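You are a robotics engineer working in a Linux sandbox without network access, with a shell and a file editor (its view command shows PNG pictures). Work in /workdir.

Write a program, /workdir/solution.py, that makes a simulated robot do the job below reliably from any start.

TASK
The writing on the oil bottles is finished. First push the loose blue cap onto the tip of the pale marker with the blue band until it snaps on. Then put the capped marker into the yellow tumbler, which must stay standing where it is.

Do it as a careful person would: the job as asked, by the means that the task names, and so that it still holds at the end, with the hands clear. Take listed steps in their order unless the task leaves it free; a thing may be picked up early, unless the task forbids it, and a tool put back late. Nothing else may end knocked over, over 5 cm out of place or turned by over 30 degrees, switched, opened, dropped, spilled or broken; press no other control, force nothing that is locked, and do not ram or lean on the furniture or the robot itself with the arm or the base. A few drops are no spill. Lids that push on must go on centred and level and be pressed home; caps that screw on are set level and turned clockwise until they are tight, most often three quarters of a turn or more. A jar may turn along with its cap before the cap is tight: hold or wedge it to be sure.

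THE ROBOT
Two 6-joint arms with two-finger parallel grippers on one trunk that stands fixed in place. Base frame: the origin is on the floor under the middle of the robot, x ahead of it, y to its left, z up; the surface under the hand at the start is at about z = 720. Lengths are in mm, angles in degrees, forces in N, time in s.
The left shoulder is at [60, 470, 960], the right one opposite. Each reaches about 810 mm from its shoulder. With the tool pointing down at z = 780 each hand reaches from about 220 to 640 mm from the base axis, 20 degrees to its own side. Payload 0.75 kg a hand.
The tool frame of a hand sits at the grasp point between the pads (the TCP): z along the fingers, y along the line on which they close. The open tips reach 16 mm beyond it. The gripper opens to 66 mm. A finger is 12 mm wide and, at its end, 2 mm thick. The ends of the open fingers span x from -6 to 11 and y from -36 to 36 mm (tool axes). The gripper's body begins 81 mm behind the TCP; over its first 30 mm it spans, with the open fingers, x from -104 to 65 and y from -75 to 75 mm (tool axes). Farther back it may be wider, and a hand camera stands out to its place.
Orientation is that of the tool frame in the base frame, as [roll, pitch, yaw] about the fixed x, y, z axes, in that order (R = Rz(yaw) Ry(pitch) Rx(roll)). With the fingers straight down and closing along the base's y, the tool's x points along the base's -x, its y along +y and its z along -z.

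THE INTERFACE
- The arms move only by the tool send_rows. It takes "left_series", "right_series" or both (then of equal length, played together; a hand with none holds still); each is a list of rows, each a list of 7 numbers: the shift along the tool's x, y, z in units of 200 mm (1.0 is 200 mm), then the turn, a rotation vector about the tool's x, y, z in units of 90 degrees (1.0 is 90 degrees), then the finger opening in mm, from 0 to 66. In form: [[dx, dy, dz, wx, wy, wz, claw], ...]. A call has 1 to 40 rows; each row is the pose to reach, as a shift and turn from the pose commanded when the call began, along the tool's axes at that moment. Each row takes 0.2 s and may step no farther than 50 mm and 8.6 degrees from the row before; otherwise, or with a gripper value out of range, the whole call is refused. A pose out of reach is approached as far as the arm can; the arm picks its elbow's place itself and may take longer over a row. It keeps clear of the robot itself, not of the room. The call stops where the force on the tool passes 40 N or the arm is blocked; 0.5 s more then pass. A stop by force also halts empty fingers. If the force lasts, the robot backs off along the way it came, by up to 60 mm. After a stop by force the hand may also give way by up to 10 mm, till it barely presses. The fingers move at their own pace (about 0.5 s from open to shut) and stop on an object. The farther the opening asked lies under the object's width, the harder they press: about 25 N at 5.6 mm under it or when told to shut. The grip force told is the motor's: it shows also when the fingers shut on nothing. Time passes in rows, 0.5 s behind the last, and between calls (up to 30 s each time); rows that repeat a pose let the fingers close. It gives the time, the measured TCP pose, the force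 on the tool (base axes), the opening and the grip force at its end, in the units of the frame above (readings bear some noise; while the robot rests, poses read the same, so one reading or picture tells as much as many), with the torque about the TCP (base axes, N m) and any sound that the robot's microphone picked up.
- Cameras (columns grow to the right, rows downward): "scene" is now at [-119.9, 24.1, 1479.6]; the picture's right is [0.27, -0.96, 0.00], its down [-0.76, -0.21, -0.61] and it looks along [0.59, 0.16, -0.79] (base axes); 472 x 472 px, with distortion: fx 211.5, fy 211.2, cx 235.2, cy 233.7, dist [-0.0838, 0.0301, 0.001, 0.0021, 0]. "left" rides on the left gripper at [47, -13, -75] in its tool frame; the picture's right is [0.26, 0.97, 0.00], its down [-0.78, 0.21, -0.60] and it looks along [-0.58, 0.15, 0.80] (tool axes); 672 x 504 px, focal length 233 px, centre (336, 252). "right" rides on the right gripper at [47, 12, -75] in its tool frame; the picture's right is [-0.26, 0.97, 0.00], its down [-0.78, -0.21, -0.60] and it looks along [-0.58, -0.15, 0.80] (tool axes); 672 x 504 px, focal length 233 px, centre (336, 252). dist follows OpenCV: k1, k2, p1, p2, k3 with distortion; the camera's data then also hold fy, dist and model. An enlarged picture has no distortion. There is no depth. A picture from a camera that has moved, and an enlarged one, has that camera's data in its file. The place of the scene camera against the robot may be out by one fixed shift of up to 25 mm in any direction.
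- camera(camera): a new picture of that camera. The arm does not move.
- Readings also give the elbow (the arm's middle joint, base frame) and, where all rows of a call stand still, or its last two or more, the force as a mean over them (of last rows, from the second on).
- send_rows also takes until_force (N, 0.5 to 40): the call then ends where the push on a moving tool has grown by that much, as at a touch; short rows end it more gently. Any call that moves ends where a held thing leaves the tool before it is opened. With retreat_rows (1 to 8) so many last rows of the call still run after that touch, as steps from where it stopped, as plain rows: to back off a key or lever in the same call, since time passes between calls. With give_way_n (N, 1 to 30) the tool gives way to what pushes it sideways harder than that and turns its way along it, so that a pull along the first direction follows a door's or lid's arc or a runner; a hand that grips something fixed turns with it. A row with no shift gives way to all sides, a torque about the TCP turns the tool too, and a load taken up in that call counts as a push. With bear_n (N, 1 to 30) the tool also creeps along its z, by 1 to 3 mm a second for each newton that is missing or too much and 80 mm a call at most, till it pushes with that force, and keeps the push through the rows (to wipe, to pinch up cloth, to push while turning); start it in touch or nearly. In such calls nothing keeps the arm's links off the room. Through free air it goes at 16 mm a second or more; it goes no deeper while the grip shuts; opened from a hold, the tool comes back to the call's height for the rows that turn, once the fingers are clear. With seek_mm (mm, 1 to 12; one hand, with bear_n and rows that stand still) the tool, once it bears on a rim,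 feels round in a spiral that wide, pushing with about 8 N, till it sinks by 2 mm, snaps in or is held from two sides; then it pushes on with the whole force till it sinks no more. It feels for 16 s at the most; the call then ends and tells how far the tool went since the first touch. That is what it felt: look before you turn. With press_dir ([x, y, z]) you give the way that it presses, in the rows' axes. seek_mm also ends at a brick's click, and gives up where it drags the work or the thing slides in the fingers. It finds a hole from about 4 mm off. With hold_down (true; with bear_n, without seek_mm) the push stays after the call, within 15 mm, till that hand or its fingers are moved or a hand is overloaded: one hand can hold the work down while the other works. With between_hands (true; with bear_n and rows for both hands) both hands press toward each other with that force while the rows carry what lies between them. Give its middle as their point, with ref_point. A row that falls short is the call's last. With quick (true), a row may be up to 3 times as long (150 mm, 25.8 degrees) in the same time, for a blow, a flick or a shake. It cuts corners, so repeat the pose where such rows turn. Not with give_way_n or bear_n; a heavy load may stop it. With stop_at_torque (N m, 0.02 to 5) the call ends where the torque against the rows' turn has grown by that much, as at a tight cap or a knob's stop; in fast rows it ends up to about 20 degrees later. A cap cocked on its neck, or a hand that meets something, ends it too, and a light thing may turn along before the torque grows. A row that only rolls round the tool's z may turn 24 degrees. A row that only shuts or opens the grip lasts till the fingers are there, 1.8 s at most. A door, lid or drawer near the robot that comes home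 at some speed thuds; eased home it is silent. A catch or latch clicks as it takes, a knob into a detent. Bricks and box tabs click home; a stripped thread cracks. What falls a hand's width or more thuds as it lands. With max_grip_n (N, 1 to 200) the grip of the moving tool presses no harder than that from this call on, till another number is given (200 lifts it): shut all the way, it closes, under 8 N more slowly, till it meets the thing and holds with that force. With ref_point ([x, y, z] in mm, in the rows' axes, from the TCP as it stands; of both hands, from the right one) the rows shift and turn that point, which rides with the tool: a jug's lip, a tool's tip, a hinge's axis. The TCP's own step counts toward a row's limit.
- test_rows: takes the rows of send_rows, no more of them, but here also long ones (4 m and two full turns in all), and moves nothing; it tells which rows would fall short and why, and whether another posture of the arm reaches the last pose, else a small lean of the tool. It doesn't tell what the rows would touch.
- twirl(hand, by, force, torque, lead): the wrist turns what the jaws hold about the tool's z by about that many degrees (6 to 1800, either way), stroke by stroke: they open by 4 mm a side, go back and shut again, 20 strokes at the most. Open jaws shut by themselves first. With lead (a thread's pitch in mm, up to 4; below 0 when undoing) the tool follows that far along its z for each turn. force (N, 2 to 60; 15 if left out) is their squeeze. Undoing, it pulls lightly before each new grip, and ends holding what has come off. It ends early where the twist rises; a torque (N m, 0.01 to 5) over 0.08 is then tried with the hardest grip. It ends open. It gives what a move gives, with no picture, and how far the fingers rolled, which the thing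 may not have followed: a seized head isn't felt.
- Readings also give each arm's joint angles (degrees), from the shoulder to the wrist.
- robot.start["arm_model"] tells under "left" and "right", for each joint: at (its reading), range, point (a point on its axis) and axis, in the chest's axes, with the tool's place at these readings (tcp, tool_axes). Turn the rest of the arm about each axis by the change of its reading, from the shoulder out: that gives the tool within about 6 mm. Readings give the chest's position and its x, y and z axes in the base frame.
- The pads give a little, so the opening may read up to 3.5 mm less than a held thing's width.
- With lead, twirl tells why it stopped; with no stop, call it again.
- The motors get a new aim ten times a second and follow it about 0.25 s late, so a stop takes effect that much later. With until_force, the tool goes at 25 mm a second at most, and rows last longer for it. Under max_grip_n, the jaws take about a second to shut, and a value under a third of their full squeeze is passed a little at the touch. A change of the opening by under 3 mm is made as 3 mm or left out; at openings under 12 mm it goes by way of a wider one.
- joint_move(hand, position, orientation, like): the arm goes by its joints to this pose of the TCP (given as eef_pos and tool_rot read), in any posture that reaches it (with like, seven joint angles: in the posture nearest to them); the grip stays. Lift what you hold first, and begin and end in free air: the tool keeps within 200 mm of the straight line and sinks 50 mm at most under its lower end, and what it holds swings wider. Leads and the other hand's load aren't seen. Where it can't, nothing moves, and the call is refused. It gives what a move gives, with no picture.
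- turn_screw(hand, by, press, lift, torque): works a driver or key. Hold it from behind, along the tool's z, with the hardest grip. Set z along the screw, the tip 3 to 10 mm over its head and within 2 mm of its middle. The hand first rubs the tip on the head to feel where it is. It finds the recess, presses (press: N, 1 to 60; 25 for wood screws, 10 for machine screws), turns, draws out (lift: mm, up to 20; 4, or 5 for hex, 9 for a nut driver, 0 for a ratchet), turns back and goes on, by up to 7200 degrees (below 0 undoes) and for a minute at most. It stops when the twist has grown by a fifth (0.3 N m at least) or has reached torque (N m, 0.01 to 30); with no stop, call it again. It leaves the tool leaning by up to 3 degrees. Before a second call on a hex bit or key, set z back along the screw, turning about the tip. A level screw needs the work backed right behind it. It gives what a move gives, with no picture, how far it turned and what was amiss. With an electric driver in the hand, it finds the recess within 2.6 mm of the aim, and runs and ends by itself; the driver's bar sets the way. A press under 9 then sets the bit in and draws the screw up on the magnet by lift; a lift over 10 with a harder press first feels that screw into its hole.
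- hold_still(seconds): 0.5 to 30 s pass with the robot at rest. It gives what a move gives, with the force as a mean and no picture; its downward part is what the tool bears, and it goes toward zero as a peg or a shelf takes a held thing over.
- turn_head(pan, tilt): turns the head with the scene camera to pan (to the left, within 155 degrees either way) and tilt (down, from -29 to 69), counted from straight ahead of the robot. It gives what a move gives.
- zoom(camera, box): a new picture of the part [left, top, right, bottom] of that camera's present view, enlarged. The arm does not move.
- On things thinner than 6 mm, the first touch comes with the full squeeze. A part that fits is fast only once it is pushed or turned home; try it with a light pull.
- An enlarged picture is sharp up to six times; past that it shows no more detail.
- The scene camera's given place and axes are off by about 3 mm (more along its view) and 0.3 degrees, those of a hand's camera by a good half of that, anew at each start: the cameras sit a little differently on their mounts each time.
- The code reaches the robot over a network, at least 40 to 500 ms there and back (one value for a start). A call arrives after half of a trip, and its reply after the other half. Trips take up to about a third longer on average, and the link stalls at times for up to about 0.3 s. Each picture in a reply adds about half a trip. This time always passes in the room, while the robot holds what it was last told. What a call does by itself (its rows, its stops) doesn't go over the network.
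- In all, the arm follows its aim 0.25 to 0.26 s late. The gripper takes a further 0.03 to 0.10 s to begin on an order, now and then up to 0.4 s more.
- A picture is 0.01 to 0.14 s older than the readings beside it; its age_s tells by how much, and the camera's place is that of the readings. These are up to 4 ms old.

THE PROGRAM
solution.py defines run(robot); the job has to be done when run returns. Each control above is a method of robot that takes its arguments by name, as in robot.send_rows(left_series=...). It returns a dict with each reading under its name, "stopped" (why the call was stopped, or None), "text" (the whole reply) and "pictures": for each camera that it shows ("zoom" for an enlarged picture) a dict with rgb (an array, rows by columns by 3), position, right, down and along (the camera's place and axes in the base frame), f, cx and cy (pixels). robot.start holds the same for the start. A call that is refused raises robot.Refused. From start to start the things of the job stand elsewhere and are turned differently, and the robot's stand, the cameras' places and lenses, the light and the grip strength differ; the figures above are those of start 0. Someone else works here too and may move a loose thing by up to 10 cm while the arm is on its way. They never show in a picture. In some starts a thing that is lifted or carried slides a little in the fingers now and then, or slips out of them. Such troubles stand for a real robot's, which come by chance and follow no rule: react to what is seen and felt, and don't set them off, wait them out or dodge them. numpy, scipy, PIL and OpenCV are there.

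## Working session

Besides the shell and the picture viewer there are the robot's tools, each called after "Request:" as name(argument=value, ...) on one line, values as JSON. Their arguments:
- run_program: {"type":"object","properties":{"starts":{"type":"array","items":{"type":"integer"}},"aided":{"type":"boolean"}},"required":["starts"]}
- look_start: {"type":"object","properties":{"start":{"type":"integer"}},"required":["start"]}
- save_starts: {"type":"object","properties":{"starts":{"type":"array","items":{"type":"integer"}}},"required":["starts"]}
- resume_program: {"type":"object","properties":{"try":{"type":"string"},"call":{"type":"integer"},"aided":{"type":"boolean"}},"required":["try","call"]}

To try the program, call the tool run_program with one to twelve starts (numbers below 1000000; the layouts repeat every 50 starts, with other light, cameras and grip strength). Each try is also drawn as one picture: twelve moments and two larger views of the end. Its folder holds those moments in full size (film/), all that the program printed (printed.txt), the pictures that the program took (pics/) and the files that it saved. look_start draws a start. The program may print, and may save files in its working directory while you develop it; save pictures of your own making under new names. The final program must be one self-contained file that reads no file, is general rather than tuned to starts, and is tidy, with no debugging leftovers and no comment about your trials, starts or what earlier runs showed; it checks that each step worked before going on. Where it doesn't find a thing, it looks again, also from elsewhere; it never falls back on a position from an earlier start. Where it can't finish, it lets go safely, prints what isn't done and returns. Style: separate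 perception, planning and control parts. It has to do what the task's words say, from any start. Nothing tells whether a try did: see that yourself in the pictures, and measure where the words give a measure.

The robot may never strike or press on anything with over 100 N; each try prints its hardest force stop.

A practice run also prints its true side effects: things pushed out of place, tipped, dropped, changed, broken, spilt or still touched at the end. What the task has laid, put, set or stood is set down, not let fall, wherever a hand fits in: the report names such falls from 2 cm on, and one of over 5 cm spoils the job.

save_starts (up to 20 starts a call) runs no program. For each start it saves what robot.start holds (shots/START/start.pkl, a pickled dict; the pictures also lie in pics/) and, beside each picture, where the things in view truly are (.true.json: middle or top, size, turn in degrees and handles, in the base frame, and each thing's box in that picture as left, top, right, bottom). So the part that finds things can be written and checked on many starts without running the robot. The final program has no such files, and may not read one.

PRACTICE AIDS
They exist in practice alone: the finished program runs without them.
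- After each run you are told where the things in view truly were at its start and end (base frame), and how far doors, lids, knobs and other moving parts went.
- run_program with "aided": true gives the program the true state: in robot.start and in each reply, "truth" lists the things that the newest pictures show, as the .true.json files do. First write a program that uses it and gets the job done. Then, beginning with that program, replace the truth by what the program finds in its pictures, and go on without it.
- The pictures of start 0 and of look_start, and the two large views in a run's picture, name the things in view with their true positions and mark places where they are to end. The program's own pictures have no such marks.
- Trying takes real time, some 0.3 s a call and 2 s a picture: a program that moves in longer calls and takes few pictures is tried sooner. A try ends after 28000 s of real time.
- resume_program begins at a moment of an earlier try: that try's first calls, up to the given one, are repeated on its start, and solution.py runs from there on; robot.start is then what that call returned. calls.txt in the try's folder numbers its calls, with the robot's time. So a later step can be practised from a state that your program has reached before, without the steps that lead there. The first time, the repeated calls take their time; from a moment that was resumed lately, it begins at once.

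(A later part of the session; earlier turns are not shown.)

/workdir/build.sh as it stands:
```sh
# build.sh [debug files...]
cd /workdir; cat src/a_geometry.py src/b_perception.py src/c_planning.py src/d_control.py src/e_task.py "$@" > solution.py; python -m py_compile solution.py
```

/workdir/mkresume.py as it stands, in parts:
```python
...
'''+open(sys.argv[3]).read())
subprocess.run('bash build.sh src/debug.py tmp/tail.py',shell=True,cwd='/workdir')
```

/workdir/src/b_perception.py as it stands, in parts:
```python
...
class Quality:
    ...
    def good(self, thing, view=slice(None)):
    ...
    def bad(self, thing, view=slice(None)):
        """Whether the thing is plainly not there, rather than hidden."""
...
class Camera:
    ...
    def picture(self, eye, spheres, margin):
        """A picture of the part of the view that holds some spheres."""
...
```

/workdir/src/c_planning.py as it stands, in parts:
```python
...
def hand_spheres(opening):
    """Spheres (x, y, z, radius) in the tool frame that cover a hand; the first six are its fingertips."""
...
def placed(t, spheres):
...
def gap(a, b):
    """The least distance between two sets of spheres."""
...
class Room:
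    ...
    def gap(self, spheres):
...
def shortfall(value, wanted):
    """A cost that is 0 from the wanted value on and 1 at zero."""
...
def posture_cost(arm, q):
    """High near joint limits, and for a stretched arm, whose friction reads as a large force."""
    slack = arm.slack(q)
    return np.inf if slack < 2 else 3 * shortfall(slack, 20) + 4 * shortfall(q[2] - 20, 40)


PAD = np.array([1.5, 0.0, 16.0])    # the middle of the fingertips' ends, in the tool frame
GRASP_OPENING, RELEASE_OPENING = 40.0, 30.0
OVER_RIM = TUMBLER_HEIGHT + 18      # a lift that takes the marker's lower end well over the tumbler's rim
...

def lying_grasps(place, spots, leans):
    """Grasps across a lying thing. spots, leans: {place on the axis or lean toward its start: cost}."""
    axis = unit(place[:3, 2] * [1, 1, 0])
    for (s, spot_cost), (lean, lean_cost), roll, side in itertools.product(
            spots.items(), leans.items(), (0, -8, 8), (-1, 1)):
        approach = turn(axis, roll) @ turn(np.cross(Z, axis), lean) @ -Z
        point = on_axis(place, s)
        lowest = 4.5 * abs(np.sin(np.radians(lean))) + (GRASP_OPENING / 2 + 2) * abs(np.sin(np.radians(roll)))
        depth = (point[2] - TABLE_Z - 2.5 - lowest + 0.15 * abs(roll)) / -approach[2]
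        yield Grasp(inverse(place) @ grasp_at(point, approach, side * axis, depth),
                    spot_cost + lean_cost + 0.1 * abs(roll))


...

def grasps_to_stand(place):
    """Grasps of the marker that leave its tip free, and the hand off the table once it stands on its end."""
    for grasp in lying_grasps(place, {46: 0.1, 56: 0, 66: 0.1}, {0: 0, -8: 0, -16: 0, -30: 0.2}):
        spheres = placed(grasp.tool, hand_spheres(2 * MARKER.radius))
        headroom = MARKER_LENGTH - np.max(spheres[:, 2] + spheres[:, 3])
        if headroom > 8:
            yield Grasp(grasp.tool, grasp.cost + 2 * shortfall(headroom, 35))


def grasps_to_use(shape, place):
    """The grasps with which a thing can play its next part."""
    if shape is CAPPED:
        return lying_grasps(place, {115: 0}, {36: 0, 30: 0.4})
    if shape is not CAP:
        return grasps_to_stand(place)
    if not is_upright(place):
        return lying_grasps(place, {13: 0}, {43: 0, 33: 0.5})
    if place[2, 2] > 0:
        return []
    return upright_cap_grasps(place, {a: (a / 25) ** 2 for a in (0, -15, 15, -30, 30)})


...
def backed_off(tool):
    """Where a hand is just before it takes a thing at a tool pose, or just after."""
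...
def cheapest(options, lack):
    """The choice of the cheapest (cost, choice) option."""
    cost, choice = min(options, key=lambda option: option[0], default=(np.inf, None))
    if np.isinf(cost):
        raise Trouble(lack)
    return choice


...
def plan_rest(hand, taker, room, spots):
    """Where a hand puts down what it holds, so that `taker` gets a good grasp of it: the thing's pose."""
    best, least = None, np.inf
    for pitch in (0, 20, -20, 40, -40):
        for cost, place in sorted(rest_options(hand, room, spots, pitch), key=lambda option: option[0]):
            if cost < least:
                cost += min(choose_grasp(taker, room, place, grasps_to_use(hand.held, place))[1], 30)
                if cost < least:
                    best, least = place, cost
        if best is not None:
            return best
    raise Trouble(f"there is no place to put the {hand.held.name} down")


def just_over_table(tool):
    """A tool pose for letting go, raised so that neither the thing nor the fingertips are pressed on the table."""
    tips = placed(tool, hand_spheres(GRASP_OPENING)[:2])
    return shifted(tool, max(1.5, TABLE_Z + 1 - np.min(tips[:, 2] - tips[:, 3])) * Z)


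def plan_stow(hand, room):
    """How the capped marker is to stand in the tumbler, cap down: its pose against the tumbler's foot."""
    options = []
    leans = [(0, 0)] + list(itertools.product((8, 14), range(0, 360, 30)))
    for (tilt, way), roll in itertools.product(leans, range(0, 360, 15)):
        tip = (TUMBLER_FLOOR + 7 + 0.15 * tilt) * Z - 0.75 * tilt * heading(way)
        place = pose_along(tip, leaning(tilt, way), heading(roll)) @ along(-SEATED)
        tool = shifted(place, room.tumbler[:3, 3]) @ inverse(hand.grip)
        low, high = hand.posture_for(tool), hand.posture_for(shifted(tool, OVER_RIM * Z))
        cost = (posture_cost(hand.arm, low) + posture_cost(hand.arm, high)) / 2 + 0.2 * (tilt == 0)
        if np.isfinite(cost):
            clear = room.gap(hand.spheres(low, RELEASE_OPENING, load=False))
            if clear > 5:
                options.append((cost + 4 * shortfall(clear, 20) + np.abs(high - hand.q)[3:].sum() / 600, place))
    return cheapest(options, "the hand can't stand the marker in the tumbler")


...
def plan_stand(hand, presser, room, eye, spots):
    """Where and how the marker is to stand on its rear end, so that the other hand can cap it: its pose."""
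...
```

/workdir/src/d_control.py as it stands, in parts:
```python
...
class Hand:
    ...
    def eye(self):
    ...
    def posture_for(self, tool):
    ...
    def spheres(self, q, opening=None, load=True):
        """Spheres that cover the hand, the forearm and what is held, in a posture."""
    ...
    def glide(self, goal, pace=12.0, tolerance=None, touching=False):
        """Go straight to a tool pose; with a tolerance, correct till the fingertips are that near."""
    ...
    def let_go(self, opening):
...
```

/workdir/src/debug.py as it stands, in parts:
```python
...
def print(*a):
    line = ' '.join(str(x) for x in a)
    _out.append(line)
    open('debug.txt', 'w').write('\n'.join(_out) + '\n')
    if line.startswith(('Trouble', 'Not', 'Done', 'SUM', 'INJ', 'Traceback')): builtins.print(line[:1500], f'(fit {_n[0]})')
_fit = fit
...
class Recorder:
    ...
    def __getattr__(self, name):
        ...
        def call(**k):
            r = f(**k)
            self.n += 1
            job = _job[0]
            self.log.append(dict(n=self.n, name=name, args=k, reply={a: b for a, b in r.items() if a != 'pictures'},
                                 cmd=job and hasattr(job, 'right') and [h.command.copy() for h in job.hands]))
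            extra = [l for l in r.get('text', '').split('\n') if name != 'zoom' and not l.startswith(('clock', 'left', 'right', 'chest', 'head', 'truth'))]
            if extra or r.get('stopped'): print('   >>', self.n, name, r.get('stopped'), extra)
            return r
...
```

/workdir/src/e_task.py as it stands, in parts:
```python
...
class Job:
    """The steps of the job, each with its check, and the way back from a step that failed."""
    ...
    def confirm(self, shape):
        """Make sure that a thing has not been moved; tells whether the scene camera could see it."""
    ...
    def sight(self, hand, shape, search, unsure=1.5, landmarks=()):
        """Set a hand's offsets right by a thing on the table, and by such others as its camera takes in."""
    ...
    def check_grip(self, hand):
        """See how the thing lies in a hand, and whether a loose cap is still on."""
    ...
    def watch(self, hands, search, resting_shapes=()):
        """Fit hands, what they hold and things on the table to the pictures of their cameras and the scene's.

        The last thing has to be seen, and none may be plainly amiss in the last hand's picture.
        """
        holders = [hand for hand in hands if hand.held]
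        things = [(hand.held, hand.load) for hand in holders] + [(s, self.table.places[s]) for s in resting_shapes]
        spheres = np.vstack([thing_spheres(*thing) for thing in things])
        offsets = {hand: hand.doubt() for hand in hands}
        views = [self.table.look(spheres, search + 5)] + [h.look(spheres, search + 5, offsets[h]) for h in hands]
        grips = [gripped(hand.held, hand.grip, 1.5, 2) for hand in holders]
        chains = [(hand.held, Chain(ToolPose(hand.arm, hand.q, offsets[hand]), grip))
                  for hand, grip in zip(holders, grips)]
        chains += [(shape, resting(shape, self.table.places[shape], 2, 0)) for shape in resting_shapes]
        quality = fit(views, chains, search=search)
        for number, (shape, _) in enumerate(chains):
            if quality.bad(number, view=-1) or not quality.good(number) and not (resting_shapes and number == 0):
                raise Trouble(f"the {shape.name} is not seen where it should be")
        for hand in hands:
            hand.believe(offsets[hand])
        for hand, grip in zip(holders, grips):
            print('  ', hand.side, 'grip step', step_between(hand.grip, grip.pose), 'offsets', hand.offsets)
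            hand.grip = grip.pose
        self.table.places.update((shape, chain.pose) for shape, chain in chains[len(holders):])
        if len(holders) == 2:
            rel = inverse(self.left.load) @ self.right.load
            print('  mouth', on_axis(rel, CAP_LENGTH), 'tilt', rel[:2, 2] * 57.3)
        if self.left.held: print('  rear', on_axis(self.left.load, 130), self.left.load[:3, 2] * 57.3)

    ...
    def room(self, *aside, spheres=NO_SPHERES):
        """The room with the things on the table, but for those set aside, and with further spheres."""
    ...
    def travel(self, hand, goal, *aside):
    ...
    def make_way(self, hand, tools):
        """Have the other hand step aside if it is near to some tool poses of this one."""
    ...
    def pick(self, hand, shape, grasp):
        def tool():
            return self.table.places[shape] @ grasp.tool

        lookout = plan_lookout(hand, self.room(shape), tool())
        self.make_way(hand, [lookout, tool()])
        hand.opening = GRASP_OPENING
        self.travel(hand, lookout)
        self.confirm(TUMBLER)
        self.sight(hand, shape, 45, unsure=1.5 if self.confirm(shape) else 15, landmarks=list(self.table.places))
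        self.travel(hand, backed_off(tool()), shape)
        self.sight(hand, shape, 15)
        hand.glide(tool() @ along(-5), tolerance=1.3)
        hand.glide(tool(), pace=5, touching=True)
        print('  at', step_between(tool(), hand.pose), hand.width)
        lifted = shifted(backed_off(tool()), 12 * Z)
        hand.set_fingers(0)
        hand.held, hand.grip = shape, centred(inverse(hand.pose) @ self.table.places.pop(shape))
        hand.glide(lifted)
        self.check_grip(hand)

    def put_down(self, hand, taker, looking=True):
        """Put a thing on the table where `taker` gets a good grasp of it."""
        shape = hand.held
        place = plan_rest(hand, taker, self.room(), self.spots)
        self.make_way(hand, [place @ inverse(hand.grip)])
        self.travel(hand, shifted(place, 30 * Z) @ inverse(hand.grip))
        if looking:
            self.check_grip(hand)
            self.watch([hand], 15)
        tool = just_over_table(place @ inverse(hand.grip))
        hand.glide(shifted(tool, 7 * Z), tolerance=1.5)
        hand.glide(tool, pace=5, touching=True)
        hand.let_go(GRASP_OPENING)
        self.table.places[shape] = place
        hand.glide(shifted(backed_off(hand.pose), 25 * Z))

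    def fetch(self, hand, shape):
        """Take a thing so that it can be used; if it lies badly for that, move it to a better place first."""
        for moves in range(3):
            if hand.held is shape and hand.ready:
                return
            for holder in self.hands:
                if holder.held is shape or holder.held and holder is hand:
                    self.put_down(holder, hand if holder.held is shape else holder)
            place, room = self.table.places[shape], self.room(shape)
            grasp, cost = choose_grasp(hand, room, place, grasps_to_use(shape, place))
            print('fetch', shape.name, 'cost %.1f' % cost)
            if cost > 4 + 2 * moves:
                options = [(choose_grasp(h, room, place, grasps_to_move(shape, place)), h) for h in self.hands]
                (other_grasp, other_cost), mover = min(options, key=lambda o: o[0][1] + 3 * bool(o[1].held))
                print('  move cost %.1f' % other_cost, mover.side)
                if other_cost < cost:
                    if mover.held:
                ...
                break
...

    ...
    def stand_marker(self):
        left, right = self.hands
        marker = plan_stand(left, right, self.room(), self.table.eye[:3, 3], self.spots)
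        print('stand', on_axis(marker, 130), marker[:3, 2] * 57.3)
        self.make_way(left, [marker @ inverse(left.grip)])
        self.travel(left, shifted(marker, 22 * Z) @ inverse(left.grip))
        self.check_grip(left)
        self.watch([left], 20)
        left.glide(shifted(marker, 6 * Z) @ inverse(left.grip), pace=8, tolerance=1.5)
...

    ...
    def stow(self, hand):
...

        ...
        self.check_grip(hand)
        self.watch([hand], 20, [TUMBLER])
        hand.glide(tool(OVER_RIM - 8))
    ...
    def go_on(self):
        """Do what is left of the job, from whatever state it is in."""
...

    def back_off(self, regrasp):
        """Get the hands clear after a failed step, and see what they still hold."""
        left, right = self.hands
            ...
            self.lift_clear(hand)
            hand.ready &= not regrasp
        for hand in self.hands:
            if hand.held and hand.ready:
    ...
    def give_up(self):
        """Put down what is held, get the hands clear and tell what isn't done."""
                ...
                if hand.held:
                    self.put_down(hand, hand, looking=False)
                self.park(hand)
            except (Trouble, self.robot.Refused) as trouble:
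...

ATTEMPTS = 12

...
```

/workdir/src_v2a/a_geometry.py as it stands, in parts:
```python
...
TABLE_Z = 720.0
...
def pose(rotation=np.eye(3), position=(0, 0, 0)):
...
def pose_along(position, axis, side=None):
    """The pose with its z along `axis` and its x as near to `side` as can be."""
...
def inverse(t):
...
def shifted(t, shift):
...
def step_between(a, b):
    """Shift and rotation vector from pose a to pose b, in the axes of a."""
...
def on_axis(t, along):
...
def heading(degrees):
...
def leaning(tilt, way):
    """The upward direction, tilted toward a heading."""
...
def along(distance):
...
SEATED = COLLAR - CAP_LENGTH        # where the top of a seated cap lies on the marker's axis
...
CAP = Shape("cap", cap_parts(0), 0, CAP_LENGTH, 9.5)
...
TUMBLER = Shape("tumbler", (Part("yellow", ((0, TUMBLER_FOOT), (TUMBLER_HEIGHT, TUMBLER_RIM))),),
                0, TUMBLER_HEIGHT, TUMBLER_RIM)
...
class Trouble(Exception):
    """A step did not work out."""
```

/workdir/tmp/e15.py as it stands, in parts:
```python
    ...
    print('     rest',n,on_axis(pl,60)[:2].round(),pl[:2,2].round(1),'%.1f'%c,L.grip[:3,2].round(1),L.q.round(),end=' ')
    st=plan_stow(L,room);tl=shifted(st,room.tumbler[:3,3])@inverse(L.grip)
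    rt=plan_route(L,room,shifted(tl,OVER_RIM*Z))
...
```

```bash
cd /workdir && python - <<'EOF'
p='src/a_geometry.py';s=open(p).read()
s+='''

class NoWay(Trouble):
    """No plan was found for a step, as things lie and are held."""
'''
open(p,'w').write(s)

p='src/c_planning.py';s=open(p).read()
s=s.replace("4 * shortfall(q[2] - 20, 40)","5 * shortfall(q[2] - 30, 35)")
s=s.replace("GRASP_OPENING, RELEASE_OPENING = 40.0, 30.0","GRASP_OPENING, CLOSE_OPENING = 40.0, 30.0")
s=s.replace('''        lowest = 4.5 * abs(np.sin(np.radians(lean))) + (GRASP_OPENING / 2 + 2) * abs(np.sin(np.radians(roll)))
        depth = (point[2] - TABLE_Z - 2.5 - lowest + 0.15 * abs(roll)) / -approach[2]
''','''        lowest = 4.5 * abs(np.sin(np.radians(lean))) + CLOSE_OPENING / 2 * abs(np.sin(np.radians(roll)))
        depth = (point[2] - TABLE_Z - 1.0 - lowest) / -approach[2]
''')
s=s.replace("spot_cost + lean_cost + 0.1 * abs(roll))","spot_cost + lean_cost + 0.15 * abs(roll))")
old=s[s.index('def grasps_to_stand(place):'):s.index('def grasps_to_use(')]
new='''def grasps_to_stand(place):
    """Grasps of the marker that leave room for the other hand, and keep this one off the table, once it stands."""
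    for spot, leans in ((64, {-8: 0, -3: 0.5, -14: 0.6}), (54, {-7: 0.2, 0: 0.4, -14: 0.9}), (44, {-2: 0.6})):
        yield from lying_grasps(place, {spot: 0}, leans)


'''
s=s.replace(old,new)
s=s.replace("        raise Trouble(lack)","        raise NoWay(lack)")
s=s.replace('raise Trouble(f"there is no place to put the','raise NoWay(f"there is no place to put the')
s=s.replace('''"""How the capped marker is to stand in the tumbler, cap down: its pose against the tumbler's foot."""''','''"""How the capped marker is to stand in the tumbler, cap down: its pose."""''')
s=s.replace('''        place = pose_along(tip, leaning(tilt, way), heading(roll)) @ along(-SEATED)
        tool = shifted(place, room.tumbler[:3, 3]) @ inverse(hand.grip)
''','''        place = pose_along(room.tumbler[:3, 3] + tip, leaning(tilt, way), heading(roll)) @ along(-SEATED)
        tool = place @ inverse(hand.grip)
''')
s=s.replace("RELEASE_OPENING","CLOSE_OPENING")
s=s.replace("tips = placed(tool, hand_spheres(GRASP_OPENING)[:2])","tips = placed(tool, hand_spheres(CLOSE_OPENING)[:2])")
s=s.replace("max(1.5, TABLE_Z + 1 - np.min","max(1.0, TABLE_Z + 0.5 - np.min")
open(p,'w').write(s)

p='src/e_task.py';s=open(p).read()
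s=s.replace("RELEASE_OPENING","CLOSE_OPENING")
s=s.replace('''        The last thing has to be seen, and none may be plainly amiss in the last hand's picture.
''','''        Each thing has to be seen, and not plainly amiss in the picture of the hand that is nearest to it.
''')
s=s.replace('''        for number, (shape, _) in enumerate(chains):
            if quality.bad(number, view=-1) or not quality.good(number) and not (resting_shapes and number == 0):
''','''        for number, (shape, _) in enumerate(chains):
            in_shade = number == 0 and resting_shapes
            if quality.bad(number, view=min(number + 1, len(hands))) or not (quality.good(number) or in_shade):
''')
s=s.replace('''        def tool():
            return self.table.places[shape] @ grasp.tool

''','''        side = self.table.places[shape][:3, 0]

        def tool():
            place = self.table.places[shape]
            return pose_along(place[:3, 3], place[:3, 2], side) @ grasp.tool

''')
s=s.replace("self.sight(hand, shape, 45, unsure","self.sight(hand, shape, 75, unsure")
s=s.replace('''        hand.glide(tool(), pace=5, touching=True)
        print('  at\'''','''        hand.opening = CLOSE_OPENING
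        hand.glide(tool(), pace=3, touching=True)
        print('  at\'''')
old=s[s.index('    def put_down(self, hand, taker, looking=True):'):s.index('    def fetch(')]
new='''    def bring(self, hand, plan, lift):
        """Carry a thing to a height over the pose that plan() gives; plan anew if it slides in the fingers."""
        for _ in range(5):
            place, grip = plan(), hand.grip
            self.make_way(hand, [shifted(place, k * lift * Z) @ inverse(grip) for k in (0, 1)])
            self.travel(hand, shifted(place, lift * Z) @ inverse(grip))
            self.check_grip(hand)
            if np.abs(step_between(grip, hand.grip)[:5]).max() < 4.5:
                return place
        raise Trouble(f"the {hand.held.name} keeps sliding in the fingers")

    def put_down(self, hand, taker):
        """Put a thing on the table where `taker` gets a good grasp of it."""
        place = self.bring(hand, lambda: plan_rest(hand, taker, self.room(), self.spots), 30)
        self.watch([hand], 15)
        self.set_down(hand, place)

    def set_down(self, hand, place):
        tool = just_over_table(place @ inverse(hand.grip))
        hand.glide(shifted(tool, 7 * Z), tolerance=1.5)
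        hand.glide(tool, pace=5, touching=True)
        self.table.places[hand.held] = place
        hand.let_go(GRASP_OPENING)
        hand.glide(shifted(backed_off(hand.pose), 25 * Z))

'''
s=s.replace(old,new)
s=s.replace('''        marker = plan_stand(left, right, self.room(), self.table.eye[:3, 3], self.spots)
        print('stand', on_axis(marker, 130), marker[:3, 2] * 57.3)
        self.make_way(left, [marker @ inverse(left.grip)])
        self.travel(left, shifted(marker, 22 * Z) @ inverse(left.grip))
        self.check_grip(left)
''','''        marker = self.bring(left, lambda: plan_stand(left, right, self.room(), self.table.eye[:3, 3], self.spots), 22)
        print('stand', on_axis(marker, 130), marker[:3, 2] * 57.3)
''')
old=s[s.index('        self.confirm(TUMBLER)\n        place = plan_stow'):s.index('        self.watch([hand], 20, [TUMBLER])')]
new='''        self.confirm(TUMBLER)
        place = self.bring(hand, lambda: plan_stow(hand, self.room()), OVER_RIM)
        planned_for = self.table.places[TUMBLER][:3, 3]

        def tool(lift):
            return shifted(place, self.table.places[TUMBLER][:3, 3] - planned_for + lift * Z) @ inverse(hand.grip)

        print('stow', place[:3, 2] * 57.3, tool(0)[:3, 2] * 57.3, 'gap', self.room().gap(hand.spheres(hand.posture_for(tool(0)), CLOSE_OPENING, load=False)))
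'''
s=s.replace(old,new)
s=s.replace('''    def back_off(self, regrasp):
        """Get the hands clear after a failed step, and see what they still hold."""''','''    def back_off(self, regrasp):
        """Get the hands clear after a failed step, and see what they still hold; some shapes are to be taken anew."""''')
s=s.replace("            hand.ready &= not regrasp\n","            hand.ready &= hand.held not in regrasp\n")
s=s.replace('''                    self.put_down(hand, hand, looking=False)
''','''                    place = plan_rest(hand, hand, self.room(), self.spots)
                    self.travel(hand, shifted(place, 30 * Z) @ inverse(hand.grip))
                    self.set_down(hand, place)
''')
old=s[s.index('ATTEMPTS = 12'):]
new='''ATTEMPTS, REPEATS = 30, 7


def run(robot):
    job, last, repeats = Job(robot), None, 0
    for _ in range(ATTEMPTS):
        try:
            if last:
                anew = repeats % 2 == 1 or isinstance(last, NoWay)
                job.back_off(regrasp=[job.marker] * anew + [CAP] * (repeats % 3 == 2))
            job.go_on()
            return print("Done: the capped marker stands in the tumbler.")
        except (Trouble, robot.Refused) as trouble:
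            print(f"Trouble: {trouble}")
            last, repeats = trouble, repeats + 1 if str(trouble) == str(last) else 0
            if repeats == REPEATS:
                break
    job.give_up()
'''
s=s.replace(old,new)
open(p,'w').write(s)
p='src/debug.py';s=open(p).read()
s=s.replace("'head', 'truth'))","'head', 'truth', 'stops so', 'stopped in'))").replace("line[:1500]","line[:1500 if line.startswith(('Trace', 'SUM')) else 125]")
open(p,'w').write(s)
EOF
sed -i 's/tl=shifted(st,room.tumbler\[:3,3\])@inverse/tl=st@inverse/' tmp/e15.py; python tmp/e15.py 2>&1 | cut -c1-170 | sed 's/\[ *-\?[0-9]*\. \+-\?[0-9]*\. \+-\?[0-9]*\. \+-\?[0-9]*\. \+-\?[0-9]*\. \+-\?[0-9]*\.\]//g' | paste - - | cut -c1-250
```

```text
0 [386. 231.] cap 0.0 mk 0.0 [-62.   0.  -0.] [1.  0.  0.1] stand 3 [298. -76.] [-0.1  0.1 -1. ]  over 1.4 	     rest 2 [397.  59.] [-1.  0.] 0.5 [ 0.9  0.  -0.5]  stow [-0.   -0.24  0.97] [-0.  -0.7 -0.7]  3 g
1 [451. 284.] cap 0.0 mk 0.0 [65. -0. -0.] [-1.  -0.   0.1] Traceback (most recent call last):	  File "/workdir/tmp/e15.py", line 15, in <module>
    m=plan_stand(L,R,room,eye,spots);n=len(plan_route(L,room,shifted(m,22*Z)@inverse(L.grip)));L.q=L.posture_for(m@inverse(L.grip))	  File "<string>", line 373, in plan_stand
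  File "<string>", line 191, in cheapest	NoWay: there is no place to stand the marker
```

```bash
cd /workdir && python - <<'EOF'
p='src/c_planning.py';s=open(p).read()
s=s.replace('''def lying_grasps(place, spots, leans):
    """Grasps across a lying thing. spots, leans: {place on the axis or lean toward its start: cost}."""''','''def lying_grasps(place, spots, leans, sides=(-1, 1)):
    """Grasps across a lying thing, with the camera toward its start (side -1) or its end (side 1).

    spots, leans: {place on the axis, or lean toward its start: cost}.
    """''')
s=s.replace("(0, -8, 8), (-1, 1)):","(0, -8, 8), sides):")
s=s.replace("yield from lying_grasps(place, {spot: 0}, leans)","yield from lying_grasps(place, {spot: 0}, leans, sides=[1])")
open(p,'w').write(s)
EOF
python tmp/e15.py 2>&1 | sed 's/\[ *-\?[0-9]*\. \+-\?[0-9]*\. \+-\?[0-9]*\. \+-\?[0-9]*\. \+-\?[0-9]*\. \+-\?[0-9]*\.\]//g;s/  */ /g' | paste - - | cut -c1-200
```

```text
0 [386. 231.] cap 0.0 mk 0.0 [-62. 0. -0.] [1. 0. 0.1] stand 3 [298. -76.] [-0.1 0.1 -1. ] over 1.4 	 rest 2 [397. 59.] [-1. 0.] 0.5 [ 0.9 0. -0.5] stow [-0. -0.24 0.97] [-0. -0.7 -0.7] 3 gap 13 2.1s
1 [451. 284.] cap 0.0 mk 0.0 [-62. 0. -0.] [1. 0. 0.1] stand 3 [390. -71.] [-0.1 0.1 -1. ] over 1.0 	 rest 2 [354. 64.] [0. 1.] 0.2 [ 0.8 0. -0.6] stow [0.21 0.12 0.97] [ 0.6 0.3 -0.8] 2 gap 13 1.5s
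2 [322. 296.] cap 0.0 mk 0.0 [-62. 0. -0.] [1. 0. 0.1] stand 3 [385. -71.] [-0.1 0.1 -1. ] over 1.0 	 rest 3 [349. 64.] [0.5 0.9] 0.0 [ 0.8 -0. -0.6] stow [0.24 0. 0.97] [ 0.6 -0. -0.8] 3 gap 13 1.9s
3 [362. 287.] cap 0.0 mk 0.0 [-62. 0. -0.] [1. 0. 0.1] stand 3 [298. -26.] [-0.1 0.1 -1. ] over 1.4 	 rest 3 [346. 19.] [0.5 0.9] 0.0 [-0.8 0. -0.6] stow [0.24 0. 0.97] [ 0.6 -0. -0.8] 2 gap 13 1.9s
4 [519. 144.] cap 0.0 mk 0.5 [-53. -0. 8.] [1. 0. 0.] stand 3 [351. -31.] [-0. 0.1 -1. ] over 1.7 	 rest 2 [357. 59.] [0. 1.] 0.0 [-0.8 0. -0.6] stow [0.24 0. 0.97] [ 0.6 -0. -0.8] 3 gap 13 1.2s
5 [389. 240.] cap 0.0 mk 0.0 [-62. 0. -0.] [1. 0. 0.1] stand 3 [388. -76.] [-0.1 0.1 -1. ] over 1.1 	 rest 2 [397. 59.] [-1. 0.] 0.5 [ 0.9 0. -0.5] stow [-0. -0.24 0.97] [-0. -0.7 -0.7] 3 gap 13 1.6s
6 [499. 30.] cap 0.0 mk inf move 1.1 1.3 [-62. -0. 2.] [1. 0. 0.1] stand 3 [351. -31.] [-0.1 0.1 -1. ] over 1.1 	 rest 3 [357. 59.] [0.5 0.9] 0.0 [-0.8 0. -0.6] stow [ 0.12 -0.21 0.97] [ 0.4 -0.5 -0.8
7 [458. 191.] cap 0.0 mk 0.5 [-53. -0. 8.] [1. 0. 0.] stand 3 [393. -76.] [-0.1 0.1 -1. ] over 1.0 	 rest 2 [357. 59.] [-0.5 0.9] 2.4 [-0.8 0. -0.6] stow [ 0.12 -0.21 0.97] [ 0.2 -0.6 -0.8] 3 gap 13 1
8 [389. 177.] cap 1.0 mk 1.0 [-52. -0. 2.] [1. 0. 0.1] stand 3 [335. -71.] [-0.1 0.1 -1. ] over 0.9 	 rest 3 [386. 19.] [-0.9 -0.5] 2.0 [ 0.9 0. -0.5] stow [-0. -0.24 0.97] [-0. -0.7 -0.7] 3 gap 13 1.
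9 [286. 202.] cap 0.0 mk 0.0 [-62. 0. -0.] [1. 0. 0.1] stand 3 [391. -31.] [-0. 0.1 -1. ] over 1.5 	 rest 2 [397. 59.] [0.5 0.9] 0.0 [ 0.8 -0. -0.6] stow [0.24 0. 0.97] [ 0.6 -0. -0.8] 2 gap 13 1.5s
10 [432. 225.] cap 0.0 mk 0.5 [-53. -0. 8.] [1. 0. 0.] stand 3 [348. -76.] [-0. 0.1 -1. ] over 1.5 	 rest 2 [402. 59.] [-1. 0.] 0.5 [ 0.9 0. -0.5] stow [-0. -0.24 0.97] [-0. -0.7 -0.7] 3 gap 13 1.3s
11 [487. 42.] cap 0.0 mk inf move 1.4 1.9 [-62. -0. 2.] [1. 0. 0.1] stand 3 [ 345. -121.] [-0.1 0.1 -1. ] over 1.2 	 rest 3 [357. 59.] [0.5 0.9] 1.1 [-0.8 0. -0.6] stow [ 0.21 -0.12 0.97] [ 0.6 -0.2 -
12 [366. 201.] cap 0.0 mk 0.0 [-62. 0. -0.] [1. 0. 0.1] stand 3 [ 340. -121.] [-0.1 0.1 -1. ] over 1.1 	 rest 2 [397. 59.] [-1. 0.] 0.5 [ 0.9 0. -0.5] stow [-0. -0.24 0.97] [-0. -0.7 -0.7] 3 gap 13 1.
13 [457. 116.] cap 0.0 mk 1.5 [-52. -0. 4.] [ 1. -0. 0.1] stand 3 [343. -76.] [-0.1 0.1 -1. ] over 1.2 	 rest 3 [307. 59.] [0. 1.] 0.1 [-0.8 0. -0.6] stow [0.24 0. 0.97] [ 0.6 -0.1 -0.8] 3 gap 12 1.6s
14 [473. 236.] cap 0.0 mk 0.0 [-62. 0. -0.] [1. 0. 0.1] stand 3 [388. -76.] [-0.1 0.1 -1. ] over 1.0 	 rest 3 [307. 59.] [0. 1.] 0.1 [-0.8 0. -0.6] stow [0.24 0. 0.97] [ 0.6 -0. -0.8] 3 gap 13 1.9s
15 [365. 243.] cap 0.0 mk 0.0 [-62. 0. -0.] [1. 0. 0.1] stand 3 [298. -76.] [-0.1 0.1 -1. ] over 1.5 	 rest 3 [304. 14.] [0.5 0.9] 0.6 [ 0.9 0. -0.5] stow [0.24 0. 0.97] [ 0.7 -0. -0.7] 2 gap 13 2.4s
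16 [489. 99.] cap 0.0 mk 6.1 move 4.4 1.0 [-52. 0. 2.] [1. 0. 0.1] stand 3 [348. -76.] [-0.1 0.1 -1. ] over 1.3 	 rest 3 [357. 59.] [0. 1.] 0.0 [-0.8 0. -0.6] stow [0.24 0. 0.97] [ 0.6 -0.1 -0.8] 3 ga
17 [306. 307.] cap 1.0 mk 0.2 [-62. 0. -0.] [1. 0. 0.1] stand 3 [335. -71.] [-0. 0.1 -1. ] over 0.9 	 rest 3 [344. 64.] [0.5 0.9] 0.0 [-0.8 0. -0.6] stow [0.24 0. 0.97] [ 0.6 -0. -0.8] 2 gap 13 2.4s
18 [502. 200.] cap 0.0 mk 0.0 [-62. 0. -0.] [1. 0. 0.1] stand 3 [348. -26.] [-0.1 0.1 -1. ] over 1.2 	 rest 2 [354. 64.] [0. 1.] 0.8 [-0.8 0. -0.6] stow [0.24 0. 0.97] [ 0.6 -0. -0.8] 3 gap 13 1.6s
19 [451. 202.] cap 0.0 mk 2.8 [-53. 0. 10.] [ 1. 0. -0.] stand 3 [354. -36.] [-0.1 0.1 -1. ] over 1.1 	 rest 3 [402. 9.] [-1. 0.] 0.5 [ 0.9 0. -0.5] stow [-0. -0.24 0.97] [ 0.1 -0.7 -0.7] 3 gap 12 1.3
```

```bash
cd /workdir && bash build.sh src/debug.py
```

```text
(no output)
```

Request:
run_program(starts=[3,8,14,15,16,18,0,1,2,4,9,69])

```text
start 3: the program ran to its end; ended at 234 s after 181 calls; force stops 0; side effects: none; picture: runs/015_start3/film.png
truly, at the start (base frame, mm): blue marker middle [352.0, 109.0, 729.0], turned -2.0 degrees; yellow tumbler middle [362.0, 287.0, 791.0], turned 1.0 degrees; blue marker cap middle [340.0, -71.0, 738.0], turned -90.0 degrees
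truly, at the end (base frame, mm): blue marker middle [374.0, 287.0, 798.0], turned -169.0 degrees; yellow tumbler middle [362.0, 287.0, 791.0], turned 1.0 degrees; maroon rag middle [617.0, -321.0, 731.0], its own corners [[577.0, -182.0, 721.0], [501.0, -407.0, 727.0], [676.0, -418.0, 724.0], [711.0, -270.0, 725.0]], 63% lying open
truly, parts that move: near sanitiser bottle press disc turns from 0 (shut) to 22 (open) degrees: 14 at the start, 14 to 14 on the way, 14 at the end
Trouble: the left hand was stopped: stopped in row 5 (left hand): the held thing left the tool; the commanded pose is now the (fit 25)
Trouble: the left hand was stopped: stopped in row 4 (left hand): the held thing left the tool; the commanded pose is now the (fit 32)
Done: the capped marker stands in the tumbler. (fit 52)
SUM force ['24'] [' snap'] worst [(0.47, (51, 'watch')), (0.5, (37, 'sight'))] ['blue 75.2'] (fit 52)

start 8: the program ran to its end; ended at 271 s after 163 calls; force stops 0; side effects: none; picture: runs/015_start8/film.png
truly, at the start (base frame, mm): blue marker middle [302.0, 109.0, 729.0], turned -2.0 degrees; yellow tumbler middle [389.0, 177.0, 791.0], turned 28.0 degrees; blue marker cap middle [290.0, -71.0, 738.0], turned -90.0 degrees
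truly, at the end (base frame, mm): blue marker middle [393.0, 163.0, 798.0], turned 151.0 degrees; yellow tumbler middle [389.0, 177.0, 791.0], turned 28.0 degrees; blue marker cap middle [394.0, 182.0, 744.0], turned 39.0 degrees; maroon rag middle [567.0, -320.0, 731.0], its own corners [[527.0, -182.0, 721.0], [451.0, -407.0, 727.0], [626.0, -418.0, 724.0], [661.0, -270.0, 725.0]], 63% lying open; white cap middle [709.0, -440.0, 868.0], turned -107.0 degrees; first oil bottle press disc middle [728.0, -369.0, 882.0], turned to 0.0 degrees (shut 0.0, open 22.0); white cap middle [728.0, -369.0, 868.0], turned -94.0 degrees; near sanitiser bottle press disc middle [711.0, -228.0, 882.0], turned to 14.0 degrees (shut 0.0, open 22.0); white cap middle [712.0, -228.0, 868.0], turned -52.0 degrees
truly, parts that move: near sanitiser bottle press disc turns from 0 (shut) to 22 (open) degrees: 14 at the start, 14 to 14 on the way, 14 at the end; first oil bottle press disc turns from 0 (shut) to 22 (open) degrees: 0 at the start, 0 to 0 on the way, 0 at the end; second oil bottle press disc turns from 0 (shut) to 22 (open) degrees: 0 at the start, 0 to 0 on the way, 0 at the end
Trouble: the left hand was stopped: stopped in row 6 (left hand): the held thing left the tool; the commanded pose is now the (fit 25)
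Done: the capped marker stands in the tumbler. (fit 47)
SUM force ['21'] [' snap'] worst [(0.0, (44, 'find_grip')), (0.42, (46, 'watch'))] ['blue 66.6'] (fit 47)

start 14: the program ran to its end; ended at 187 s after 117 calls; force stops 0; side effects: none; picture: runs/015_start14/film.png
truly, at the start (base frame, mm): blue marker middle [352.0, 59.0, 729.0], turned -2.0 degrees; yellow tumbler middle [473.0, 236.0, 791.0], turned 69.0 degrees; blue marker cap middle [340.0, -121.0, 738.0], turned -90.0 degrees
truly, at the end (base frame, mm): blue marker middle [470.0, 242.0, 799.0], turned 134.0 degrees; yellow tumbler middle [473.0, 236.0, 791.0], turned 69.0 degrees; blue marker cap middle [469.0, 241.0, 742.0], turned -131.0 degrees; maroon rag middle [617.0, -370.0, 731.0], its own corners [[577.0, -232.0, 721.0], [501.0, -457.0, 727.0], [676.0, -468.0, 724.0], [711.0, -320.0, 725.0]], 63% lying open
truly, parts that move: near sanitiser bottle press disc turns from 0 (shut) to 22 (open) degrees: 14 at the start, 14 to 14 on the way, 14 at the end
Done: the capped marker stands in the tumbler. (fit 30)
SUM force ['24'] [' snap'] worst [(0.53, (29, 'watch')), (0.78, (12, 'find_grip'))] ['blue 73.5'] (fit 30)

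start 15: the program ran to its end; ended at 181 s after 114 calls; force stops 0; side effects: none; picture: runs/015_start15/film.png
truly, at the start (base frame, mm): blue marker middle [352.0, 59.0, 729.0], turned -2.0 degrees; yellow tumbler middle [365.0, 243.0, 791.0], turned -152.0 degrees; blue marker cap middle [340.0, -121.0, 738.0], turned -90.0 degrees
truly, at the end (base frame, mm): blue marker middle [375.0, 244.0, 797.0], turned -150.0 degrees; yellow tumbler middle [365.0, 243.0, 791.0], turned -152.0 degrees; blue marker cap middle [355.0, 246.0, 744.0], turned -63.0 degrees; maroon rag middle [617.0, -370.0, 731.0], its own corners [[577.0, -232.0, 721.0], [501.0, -457.0, 727.0], [676.0, -468.0, 724.0], [711.0, -320.0, 725.0]], 63% lying open
truly, parts that move: near sanitiser bottle press disc turns from 0 (shut) to 22 (open) degrees: 14 at the start, 14 to 14 on the way, 14 at the end
Done: the capped marker stands in the tumbler. (fit 29)
SUM force ['24'] [' snap'] worst [(0.58, (28, 'watch')), (0.76, (16, 'watch'))] ['blue 89.7'] (fit 29)

start 16: the program ran to its end; ended at 345 s after 231 calls; force stops 0; side effects: none; picture: runs/015_start16/film.png
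truly, at the start (base frame, mm): blue marker middle [402.0, 59.0, 729.0], turned -2.0 degrees; yellow tumbler middle [489.0, 99.0, 791.0], turned 23.0 degrees; blue marker cap middle [390.0, -121.0, 738.0], turned -90.0 degrees
truly, at the end (base frame, mm): blue marker middle [501.0, 99.0, 798.0], turned -152.0 degrees; yellow tumbler middle [489.0, 99.0, 791.0], turned 23.0 degrees; blue marker cap middle [481.0, 98.0, 744.0], turned -55.0 degrees
truly, parts that move: near sanitiser bottle press disc turns from 0 (shut) to 22 (open) degrees: 14 at the start, 14 to 14 on the way, 14 at the end
Trouble: the right hand doesn't see the marker (fit 12)
Trouble: the right hand doesn't see the marker (fit 26)
Done: the capped marker stands in the tumbler. (fit 71)
SUM force ['24'] [' snap'] worst [(0.26, (12, 'sight')), (0.28, (26, 'sight'))] ['blue 60.1'] (fit 71)

start 18: the program ran to its end; ended at 221 s after 119 calls; force stops 0; side effects: none; picture: runs/015_start18/film.png
truly, at the start (base frame, mm): blue marker middle [402.0, 109.0, 729.0], turned -2.0 degrees; yellow tumbler middle [502.0, 200.0, 791.0], turned -41.0 degrees; blue marker cap middle [390.0, -71.0, 738.0], turned -90.0 degrees
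truly, at the end (base frame, mm): blue marker middle [513.0, 204.0, 798.0], turned -120.0 degrees; yellow tumbler middle [502.0, 200.0, 791.0], turned -41.0 degrees; blue marker cap middle [496.0, 194.0, 744.0], turned 106.0 degrees
truly, parts that move: near sanitiser bottle press disc turns from 0 (shut) to 22 (open) degrees: 14 at the start, 14 to 14 on the way, 14 at the end
Done: the capped marker stands in the tumbler. (fit 30)
SUM force ['18'] [' snap'] worst [(0.47, (29, 'watch')), (0.69, (26, 'find_grip'))] ['blue 64.6'] (fit 30)

start 0: the program ran to its end; ended at 374 s after 208 calls; force stops 0; side effects: none; picture: runs/015_start0/film.png
truly, at the start (base frame, mm): blue marker middle [352.0, 59.0, 729.0], turned -2.0 degrees; yellow tumbler middle [386.0, 231.0, 791.0], turned 48.0 degrees; blue marker cap middle [340.0, -121.0, 738.0], turned -90.0 degrees
truly, at the end (base frame, mm): blue marker middle [385.0, 219.0, 798.0], turned -176.0 degrees; yellow tumbler middle [386.0, 231.0, 791.0], turned 48.0 degrees; blue marker cap middle [386.0, 240.0, 744.0], turned 107.0 degrees; maroon rag middle [617.0, -370.0, 731.0], its own corners [[577.0, -232.0, 721.0], [501.0, -457.0, 727.0], [676.0, -468.0, 724.0], [711.0, -320.0, 725.0]], 63% lying open
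truly, parts that move: near sanitiser bottle press disc turns from 0 (shut) to 22 (open) degrees: 14 at the start, 14 to 14 on the way, 14 at the end
Trouble: the left hand was stopped: stopped in row 5 (left hand): the held thing left the tool; the commanded pose is now the (fit 26)
Trouble: the left hand was stopped: stopped in row 5 (left hand): the held thing left the tool; the commanded pose is now the (fit 38)
Trouble: the left hand was stopped: stopped in row 5 (left hand): the held thing left the tool; the commanded pose is now the (fit 43)
Done: the capped marker stands in the tumbler. (fit 54)
SUM force ['15'] [' snap'] worst [(0.35, (53, 'watch')), (0.62, (52, 'watch'))] ['blue 64.3'] (fit 54)

start 1: the program ran to its end; ended at 202 s after 117 calls; force stops 0; side effects: none; picture: runs/015_start1/film.png
truly, at the start (base frame, mm): blue marker middle [402.0, 109.0, 729.0], turned -2.0 degrees; yellow tumbler middle [451.0, 284.0, 791.0], turned 156.0 degrees; blue marker cap middle [390.0, -71.0, 738.0], turned -90.0 degrees
truly, at the end (base frame, mm): blue marker middle [462.0, 282.0, 798.0], turned -147.0 degrees; yellow tumbler middle [451.0, 284.0, 791.0], turned 156.0 degrees; blue marker cap middle [442.0, 284.0, 744.0], turned -53.0 degrees
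truly, parts that move: near sanitiser bottle press disc turns from 0 (shut) to 22 (open) degrees: 14 at the start, 14 to 14 on the way, 14 at the end
Done: the capped marker stands in the tumbler. (fit 29)
SUM force ['21'] [' snap'] worst [(0.35, (28, 'watch')), (0.65, (26, 'find_grip'))] ['blue 54.4'] (fit 29)

start 2: the program ran to its end; ended at 253 s after 142 calls; force stops 0; side effects: none; picture: runs/015_start2/film.png
truly, at the start (base frame, mm): blue marker middle [352.0, 109.0, 729.0], turned -2.0 degrees; yellow tumbler middle [322.0, 296.0, 791.0], turned 117.0 degrees; blue marker cap middle [340.0, -71.0, 738.0], turned -90.0 degrees
truly, at the end (base frame, mm): blue marker middle [335.0, 298.0, 798.0], turned -136.0 degrees; yellow tumbler middle [322.0, 296.0, 791.0], turned 117.0 degrees; blue marker cap middle [317.0, 296.0, 744.0], turned -53.0 degrees; maroon rag middle [617.0, -321.0, 731.0], its own corners [[577.0, -182.0, 721.0], [501.0, -407.0, 727.0], [676.0, -418.0, 724.0], [711.0, -270.0, 725.0]], 63% lying open
truly, parts that move: near sanitiser bottle press disc turns from 0 (shut) to 22 (open) degrees: 14 at the start, 14 to 14 on the way, 14 at the end
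Trouble: the capped marker is not seen in the left hand (fit 31)
Trouble: the capped marker is not seen in the left hand (fit 36)
Done: the capped marker stands in the tumbler. (fit 50)
SUM force ['15'] [' snap'] worst [(0.01, (28, 'find_grip')), (0.02, (33, 'find_grip'))] ['blue 62.4'] (fit 50)

start 4: the program ran to its end; ended at 159 s after 113 calls; force stops 0; side effects: none; picture: runs/015_start4/film.png
truly, at the start (base frame, mm): blue marker middle [402.0, 59.0, 729.0], turned -2.0 degrees; yellow tumbler middle [519.0, 144.0, 791.0], turned -156.0 degrees; blue marker cap middle [390.0, -121.0, 738.0], turned -90.0 degrees
truly, at the end (base frame, mm): blue marker middle [532.0, 144.0, 798.0], turned -159.0 degrees; yellow tumbler middle [519.0, 144.0, 791.0], turned -156.0 degrees; blue marker cap middle [513.0, 144.0, 744.0], turned 90.0 degrees
truly, parts that move: near sanitiser bottle press disc turns from 0 (shut) to 22 (open) degrees: 14 at the start, 14 to 14 on the way, 14 at the end
Done: the capped marker stands in the tumbler. (fit 29)
SUM force ['15'] [' snap'] worst [(0.63, (28, 'watch')), (0.74, (23, 'sight'))] ['blue 74.2'] (fit 29)

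start 9: the program ran to its end; ended at 227 s after 150 calls; force stops 0; side effects: none; picture: runs/015_start9/film.png
truly, at the start (base frame, mm): blue marker middle [352.0, 59.0, 729.0], turned -2.0 degrees; yellow tumbler middle [286.0, 202.0, 791.0], turned 69.0 degrees; blue marker cap middle [340.0, -121.0, 738.0], turned -90.0 degrees
truly, at the end (base frame, mm): blue marker middle [298.0, 204.0, 798.0], turned -159.0 degrees; yellow tumbler middle [286.0, 202.0, 791.0], turned 69.0 degrees; maroon rag middle [617.0, -370.0, 731.0], its own corners [[577.0, -232.0, 721.0], [501.0, -457.0, 727.0], [676.0, -468.0, 724.0], [711.0, -320.0, 725.0]], 63% lying open
truly, parts that move: near sanitiser bottle press disc turns from 0 (shut) to 22 (open) degrees: 14 at the start, 14 to 14 on the way, 14 at the end
Trouble: the capped marker is not seen in the left hand (fit 30)
Trouble: the capped marker is not seen in the left hand (fit 35)
Done: the capped marker stands in the tumbler. (fit 49)
SUM force ['21'] [' snap'] worst [(0.01, (32, 'find_grip')), (0.02, (27, 'find_grip'))] ['blue 72.6'] (fit 49)

start 69: the program ran to its end; ended at 177 s after 121 calls; force stops 0; side effects: none; picture: runs/015_start69/film.png
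truly, at the start (base frame, mm): blue marker middle [402.0, 9.0, 729.0], turned -2.0 degrees; yellow tumbler middle [451.0, 202.0, 791.0], turned 149.0 degrees; blue marker cap middle [390.0, -171.0, 738.0], turned -90.0 degrees
truly, at the end (base frame, mm): blue marker middle [453.0, 188.0, 798.0], turned 145.0 degrees; yellow tumbler middle [451.0, 202.0, 791.0], turned 149.0 degrees; blue marker cap middle [445.0, 204.0, 744.0], turned -121.0 degrees
truly, parts that move: near sanitiser bottle press disc turns from 0 (shut) to 22 (open) degrees: 14 at the start, 14 to 14 on the way, 14 at the end
Done: the capped marker stands in the tumbler. (fit 30)
SUM force ['18'] [' snap'] worst [(0.48, (29, 'watch')), (0.69, (26, 'find_grip'))] ['blue 87.6'] (fit 30)
```

```bash
cd /workdir && for s in 0 2 9 3 8; do echo == $s; sed -n '/fetch capped/,$p' runs/015_start$s/debug.txt | grep -E "^(Trouble|fetch|stow)|grip left|  at |>>" | cut -c1-110 | head -14; done; python show.py 3 300 015_2:26,27,28 015_9:25,26,27 015_16:12,26 015_8:44
```

```text
== 0
fetch capped marker cost 0.5
  at [-0.7 -0.  -1.2  0.2 -0.1 -0.1] 30.1
  grip left [-3.2 -0.9 -0.3 -0.6  1.  10.3] [-96.7   2.4  69.9] [ 49.1  -0.5 -29.6] 16.3
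   >> 103 send_rows stopped in row 5 (left hand): the held thing left the tool; the commanded pose is now the 
Trouble: the left hand was stopped: stopped in row 5 (left hand): the held thing left the tool; the commanded 
fetch capped marker cost 4.1
  at [ 0.6  0.3 -0.1 -0.1  0.2  0.1] 30.1
  grip left [ 3.2  1.5 -1.3  1.  -1.2  5.7] [62.   0.7  4.6] [-57.3   0.2   1.4] 16.3
  grip left [ 0.8  0.5 -0.2  0.2 -0.4  4.3] [62.2  0.7  3.7] [-57.3   0.2   1.9] 16.3
fetch capped marker cost 0.5
  at [ 0.2 -0.5 -1.2  0.3 -0.1  0.2] 30.4
   >> 147 send_rows stopped in row 5 (left hand): the held thing left the tool; the commanded pose is now the 
Trouble: the left hand was stopped: stopped in row 5 (left hand): the held thing left the tool; the commanded 
fetch capped marker cost 0.5
== 2
fetch capped marker cost 0.0
  at [-0.2  1.7 -2.1 -0.2  0.  -0.1] 30.2
  grip left [-0.6  0.5 -0.9 -0.2 -0.2  0.4] [-92.3  -0.8  79.3] [ 46.5  -0.2 -33.5] 16.2
Trouble: the capped marker is not seen in the left hand
Trouble: the capped marker is not seen in the left hand
  grip left [ 7.2 12.6  1.8  6.5 -3.8  0.1] [-82.4  -0.9  90. ] [ 41.7  -0.3 -39.3] 16.4
  grip left [-0.2 -0.1  0.9  0.   0.   0.1] [-81.9  -1.1  89.3] [ 41.6  -0.3 -39.4] 16.4
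fetch capped marker cost 0.0
  at [ 0.1 -0.5 -1.1  0.2  0.1 -0.3] 30.2
  grip left [ 3.4  2.3  0.2 -0.1 -0.7 -0.5] [92.5 -2.3 80.4] [-46.3   0.7 -33.8] 16.4
  grip left [ 1.8  4.1 -1.3  1.3 -0.6  0.4] [90.9 -2.4 84.8] [-45.4   0.7 -34.9] 16.4
stow [13.9  0.  55.6] [ 35.3   5.3 -44.8] gap 15.642234262019528
== 9
fetch capped marker cost 0.0
  at [-0.7  1.5 -2.4 -0.2  0.1  0.3] 30.4
  grip left [-1.7  0.  -1.6 -0.3 -0.2  1.3] [-92.1  -1.7  80. ] [ 46.6  -0.2 -33.4] 16.1
Trouble: the capped marker is not seen in the left hand
Trouble: the capped marker is not seen in the left hand
  grip left [-1.2 26.3  4.1 12.9  0.4  0.5] [-73.4  -1.7  99.1] [ 37.9  -0.3 -42.9] 16.4
  grip left [-0.2 -0.1  0.6  0.   0.1 -5.1] [-73.1  -1.9  98.6] [ 37.9  -0.2 -42.9] 16.4
fetch capped marker cost 0.0
  at [ 1.4 -0.9 -3.1  0.1  0.3  0.1] 30.4
  grip left [ 2.3 -5.2 -1.1 -3.1 -0.4 -0.8] [96.1 -2.3 76.9] [-47.9   0.4 -31.5] 16.1
  grip left [-0.2  3.8 -0.1  1.7  0.2 -0.2] [94.1 -2.1 80.1] [-46.9   0.2 -32.9] 16.1
stow [13.9  0.  55.6] [ 37.5   1.1 -43.3] gap 15.630386717553115
== 3
fetch capped marker cost 0.0
  at [-0.7  0.6 -2.5 -0.1  0.   0.2] 30.4
  grip left [ 0.6  0.9 -0.1 -0.  -0.2  0.5] [-90.5   0.6  79.6] [ 46.4  -0.2 -33.6] 16.2
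   >> 99 send_rows stopped in row 5 (left hand): the held thing left the tool; the commanded pose is now the m
Trouble: the left hand was stopped: stopped in row 5 (left hand): the held thing left the tool; the commanded 
fetch capped marker cost 0.4
  at [-0.2  1.4 -2.4 -0.2 -0.2 -0.4] 30.0
  grip left [-1.7 -0.3 -1.1 -0.7  0.6 -2. ] [-98.6  -1.6  70.4] [ 49.7   0.9 -28.5] 16.2
   >> 120 send_rows stopped in row 4 (left hand): the held thing left the tool; the commanded pose is now the 
Trouble: the left hand was stopped: stopped in row 4 (left hand): the held thing left the tool; the commanded 
fetch capped marker cost 5.0
  at [ 0.4 -1.4 -0.4  0.5  0.  -0.1] 30.0
  grip left [ 2.4 -3.2  1.5 -5.1 -3.2  5.9] [59.3 -0.6  4.2] [-57.    0.6   5.9] 16.2
  grip left [-1.   1.3 -4.2  2.   1.3  4.7] [63.7 -0.2  5.3] [-57.2   0.2   3.5] 16.2
== 8
fetch capped marker cost 1.8
  at [ 0.6 -0.8 -4.1  0.3 -0.2  0.2] 30.4
  grip left [-3.7  0.4 -0.1  0.   0.7  1.2] [-98.9   3.7  70.9] [ 49.5  -0.7 -28.8] 16.0
   >> 107 send_rows stopped in row 6 (left hand): the held thing left the tool; the commanded pose is now the 
Trouble: the left hand was stopped: stopped in row 6 (left hand): the held thing left the tool; the commanded 
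fetch capped marker cost inf
  at [-0.2 -0.7 -1.   0.   0.  -0.5] 29.9
fetch capped marker cost 0.3
  at [-4.6 -2.  -2.2  0.2 -0.5 -0.1] 30.1
  grip left [ 1.7  4.5  0.5  1.2 -0.2 -0.8] [-85.9   4.5  78.1] [ 46.2  -1.2 -33.9] 16.2
  grip left [-0.7 -0.3 -0.4 -0.2  0.3  0.3] [-85.8   4.2  78.9] [ 46.   -1.  -34.1] 16.2
stow [ -0.  -13.9  55.6] [  1.5 -36.4 -44.3] gap 14.447305511371855
```

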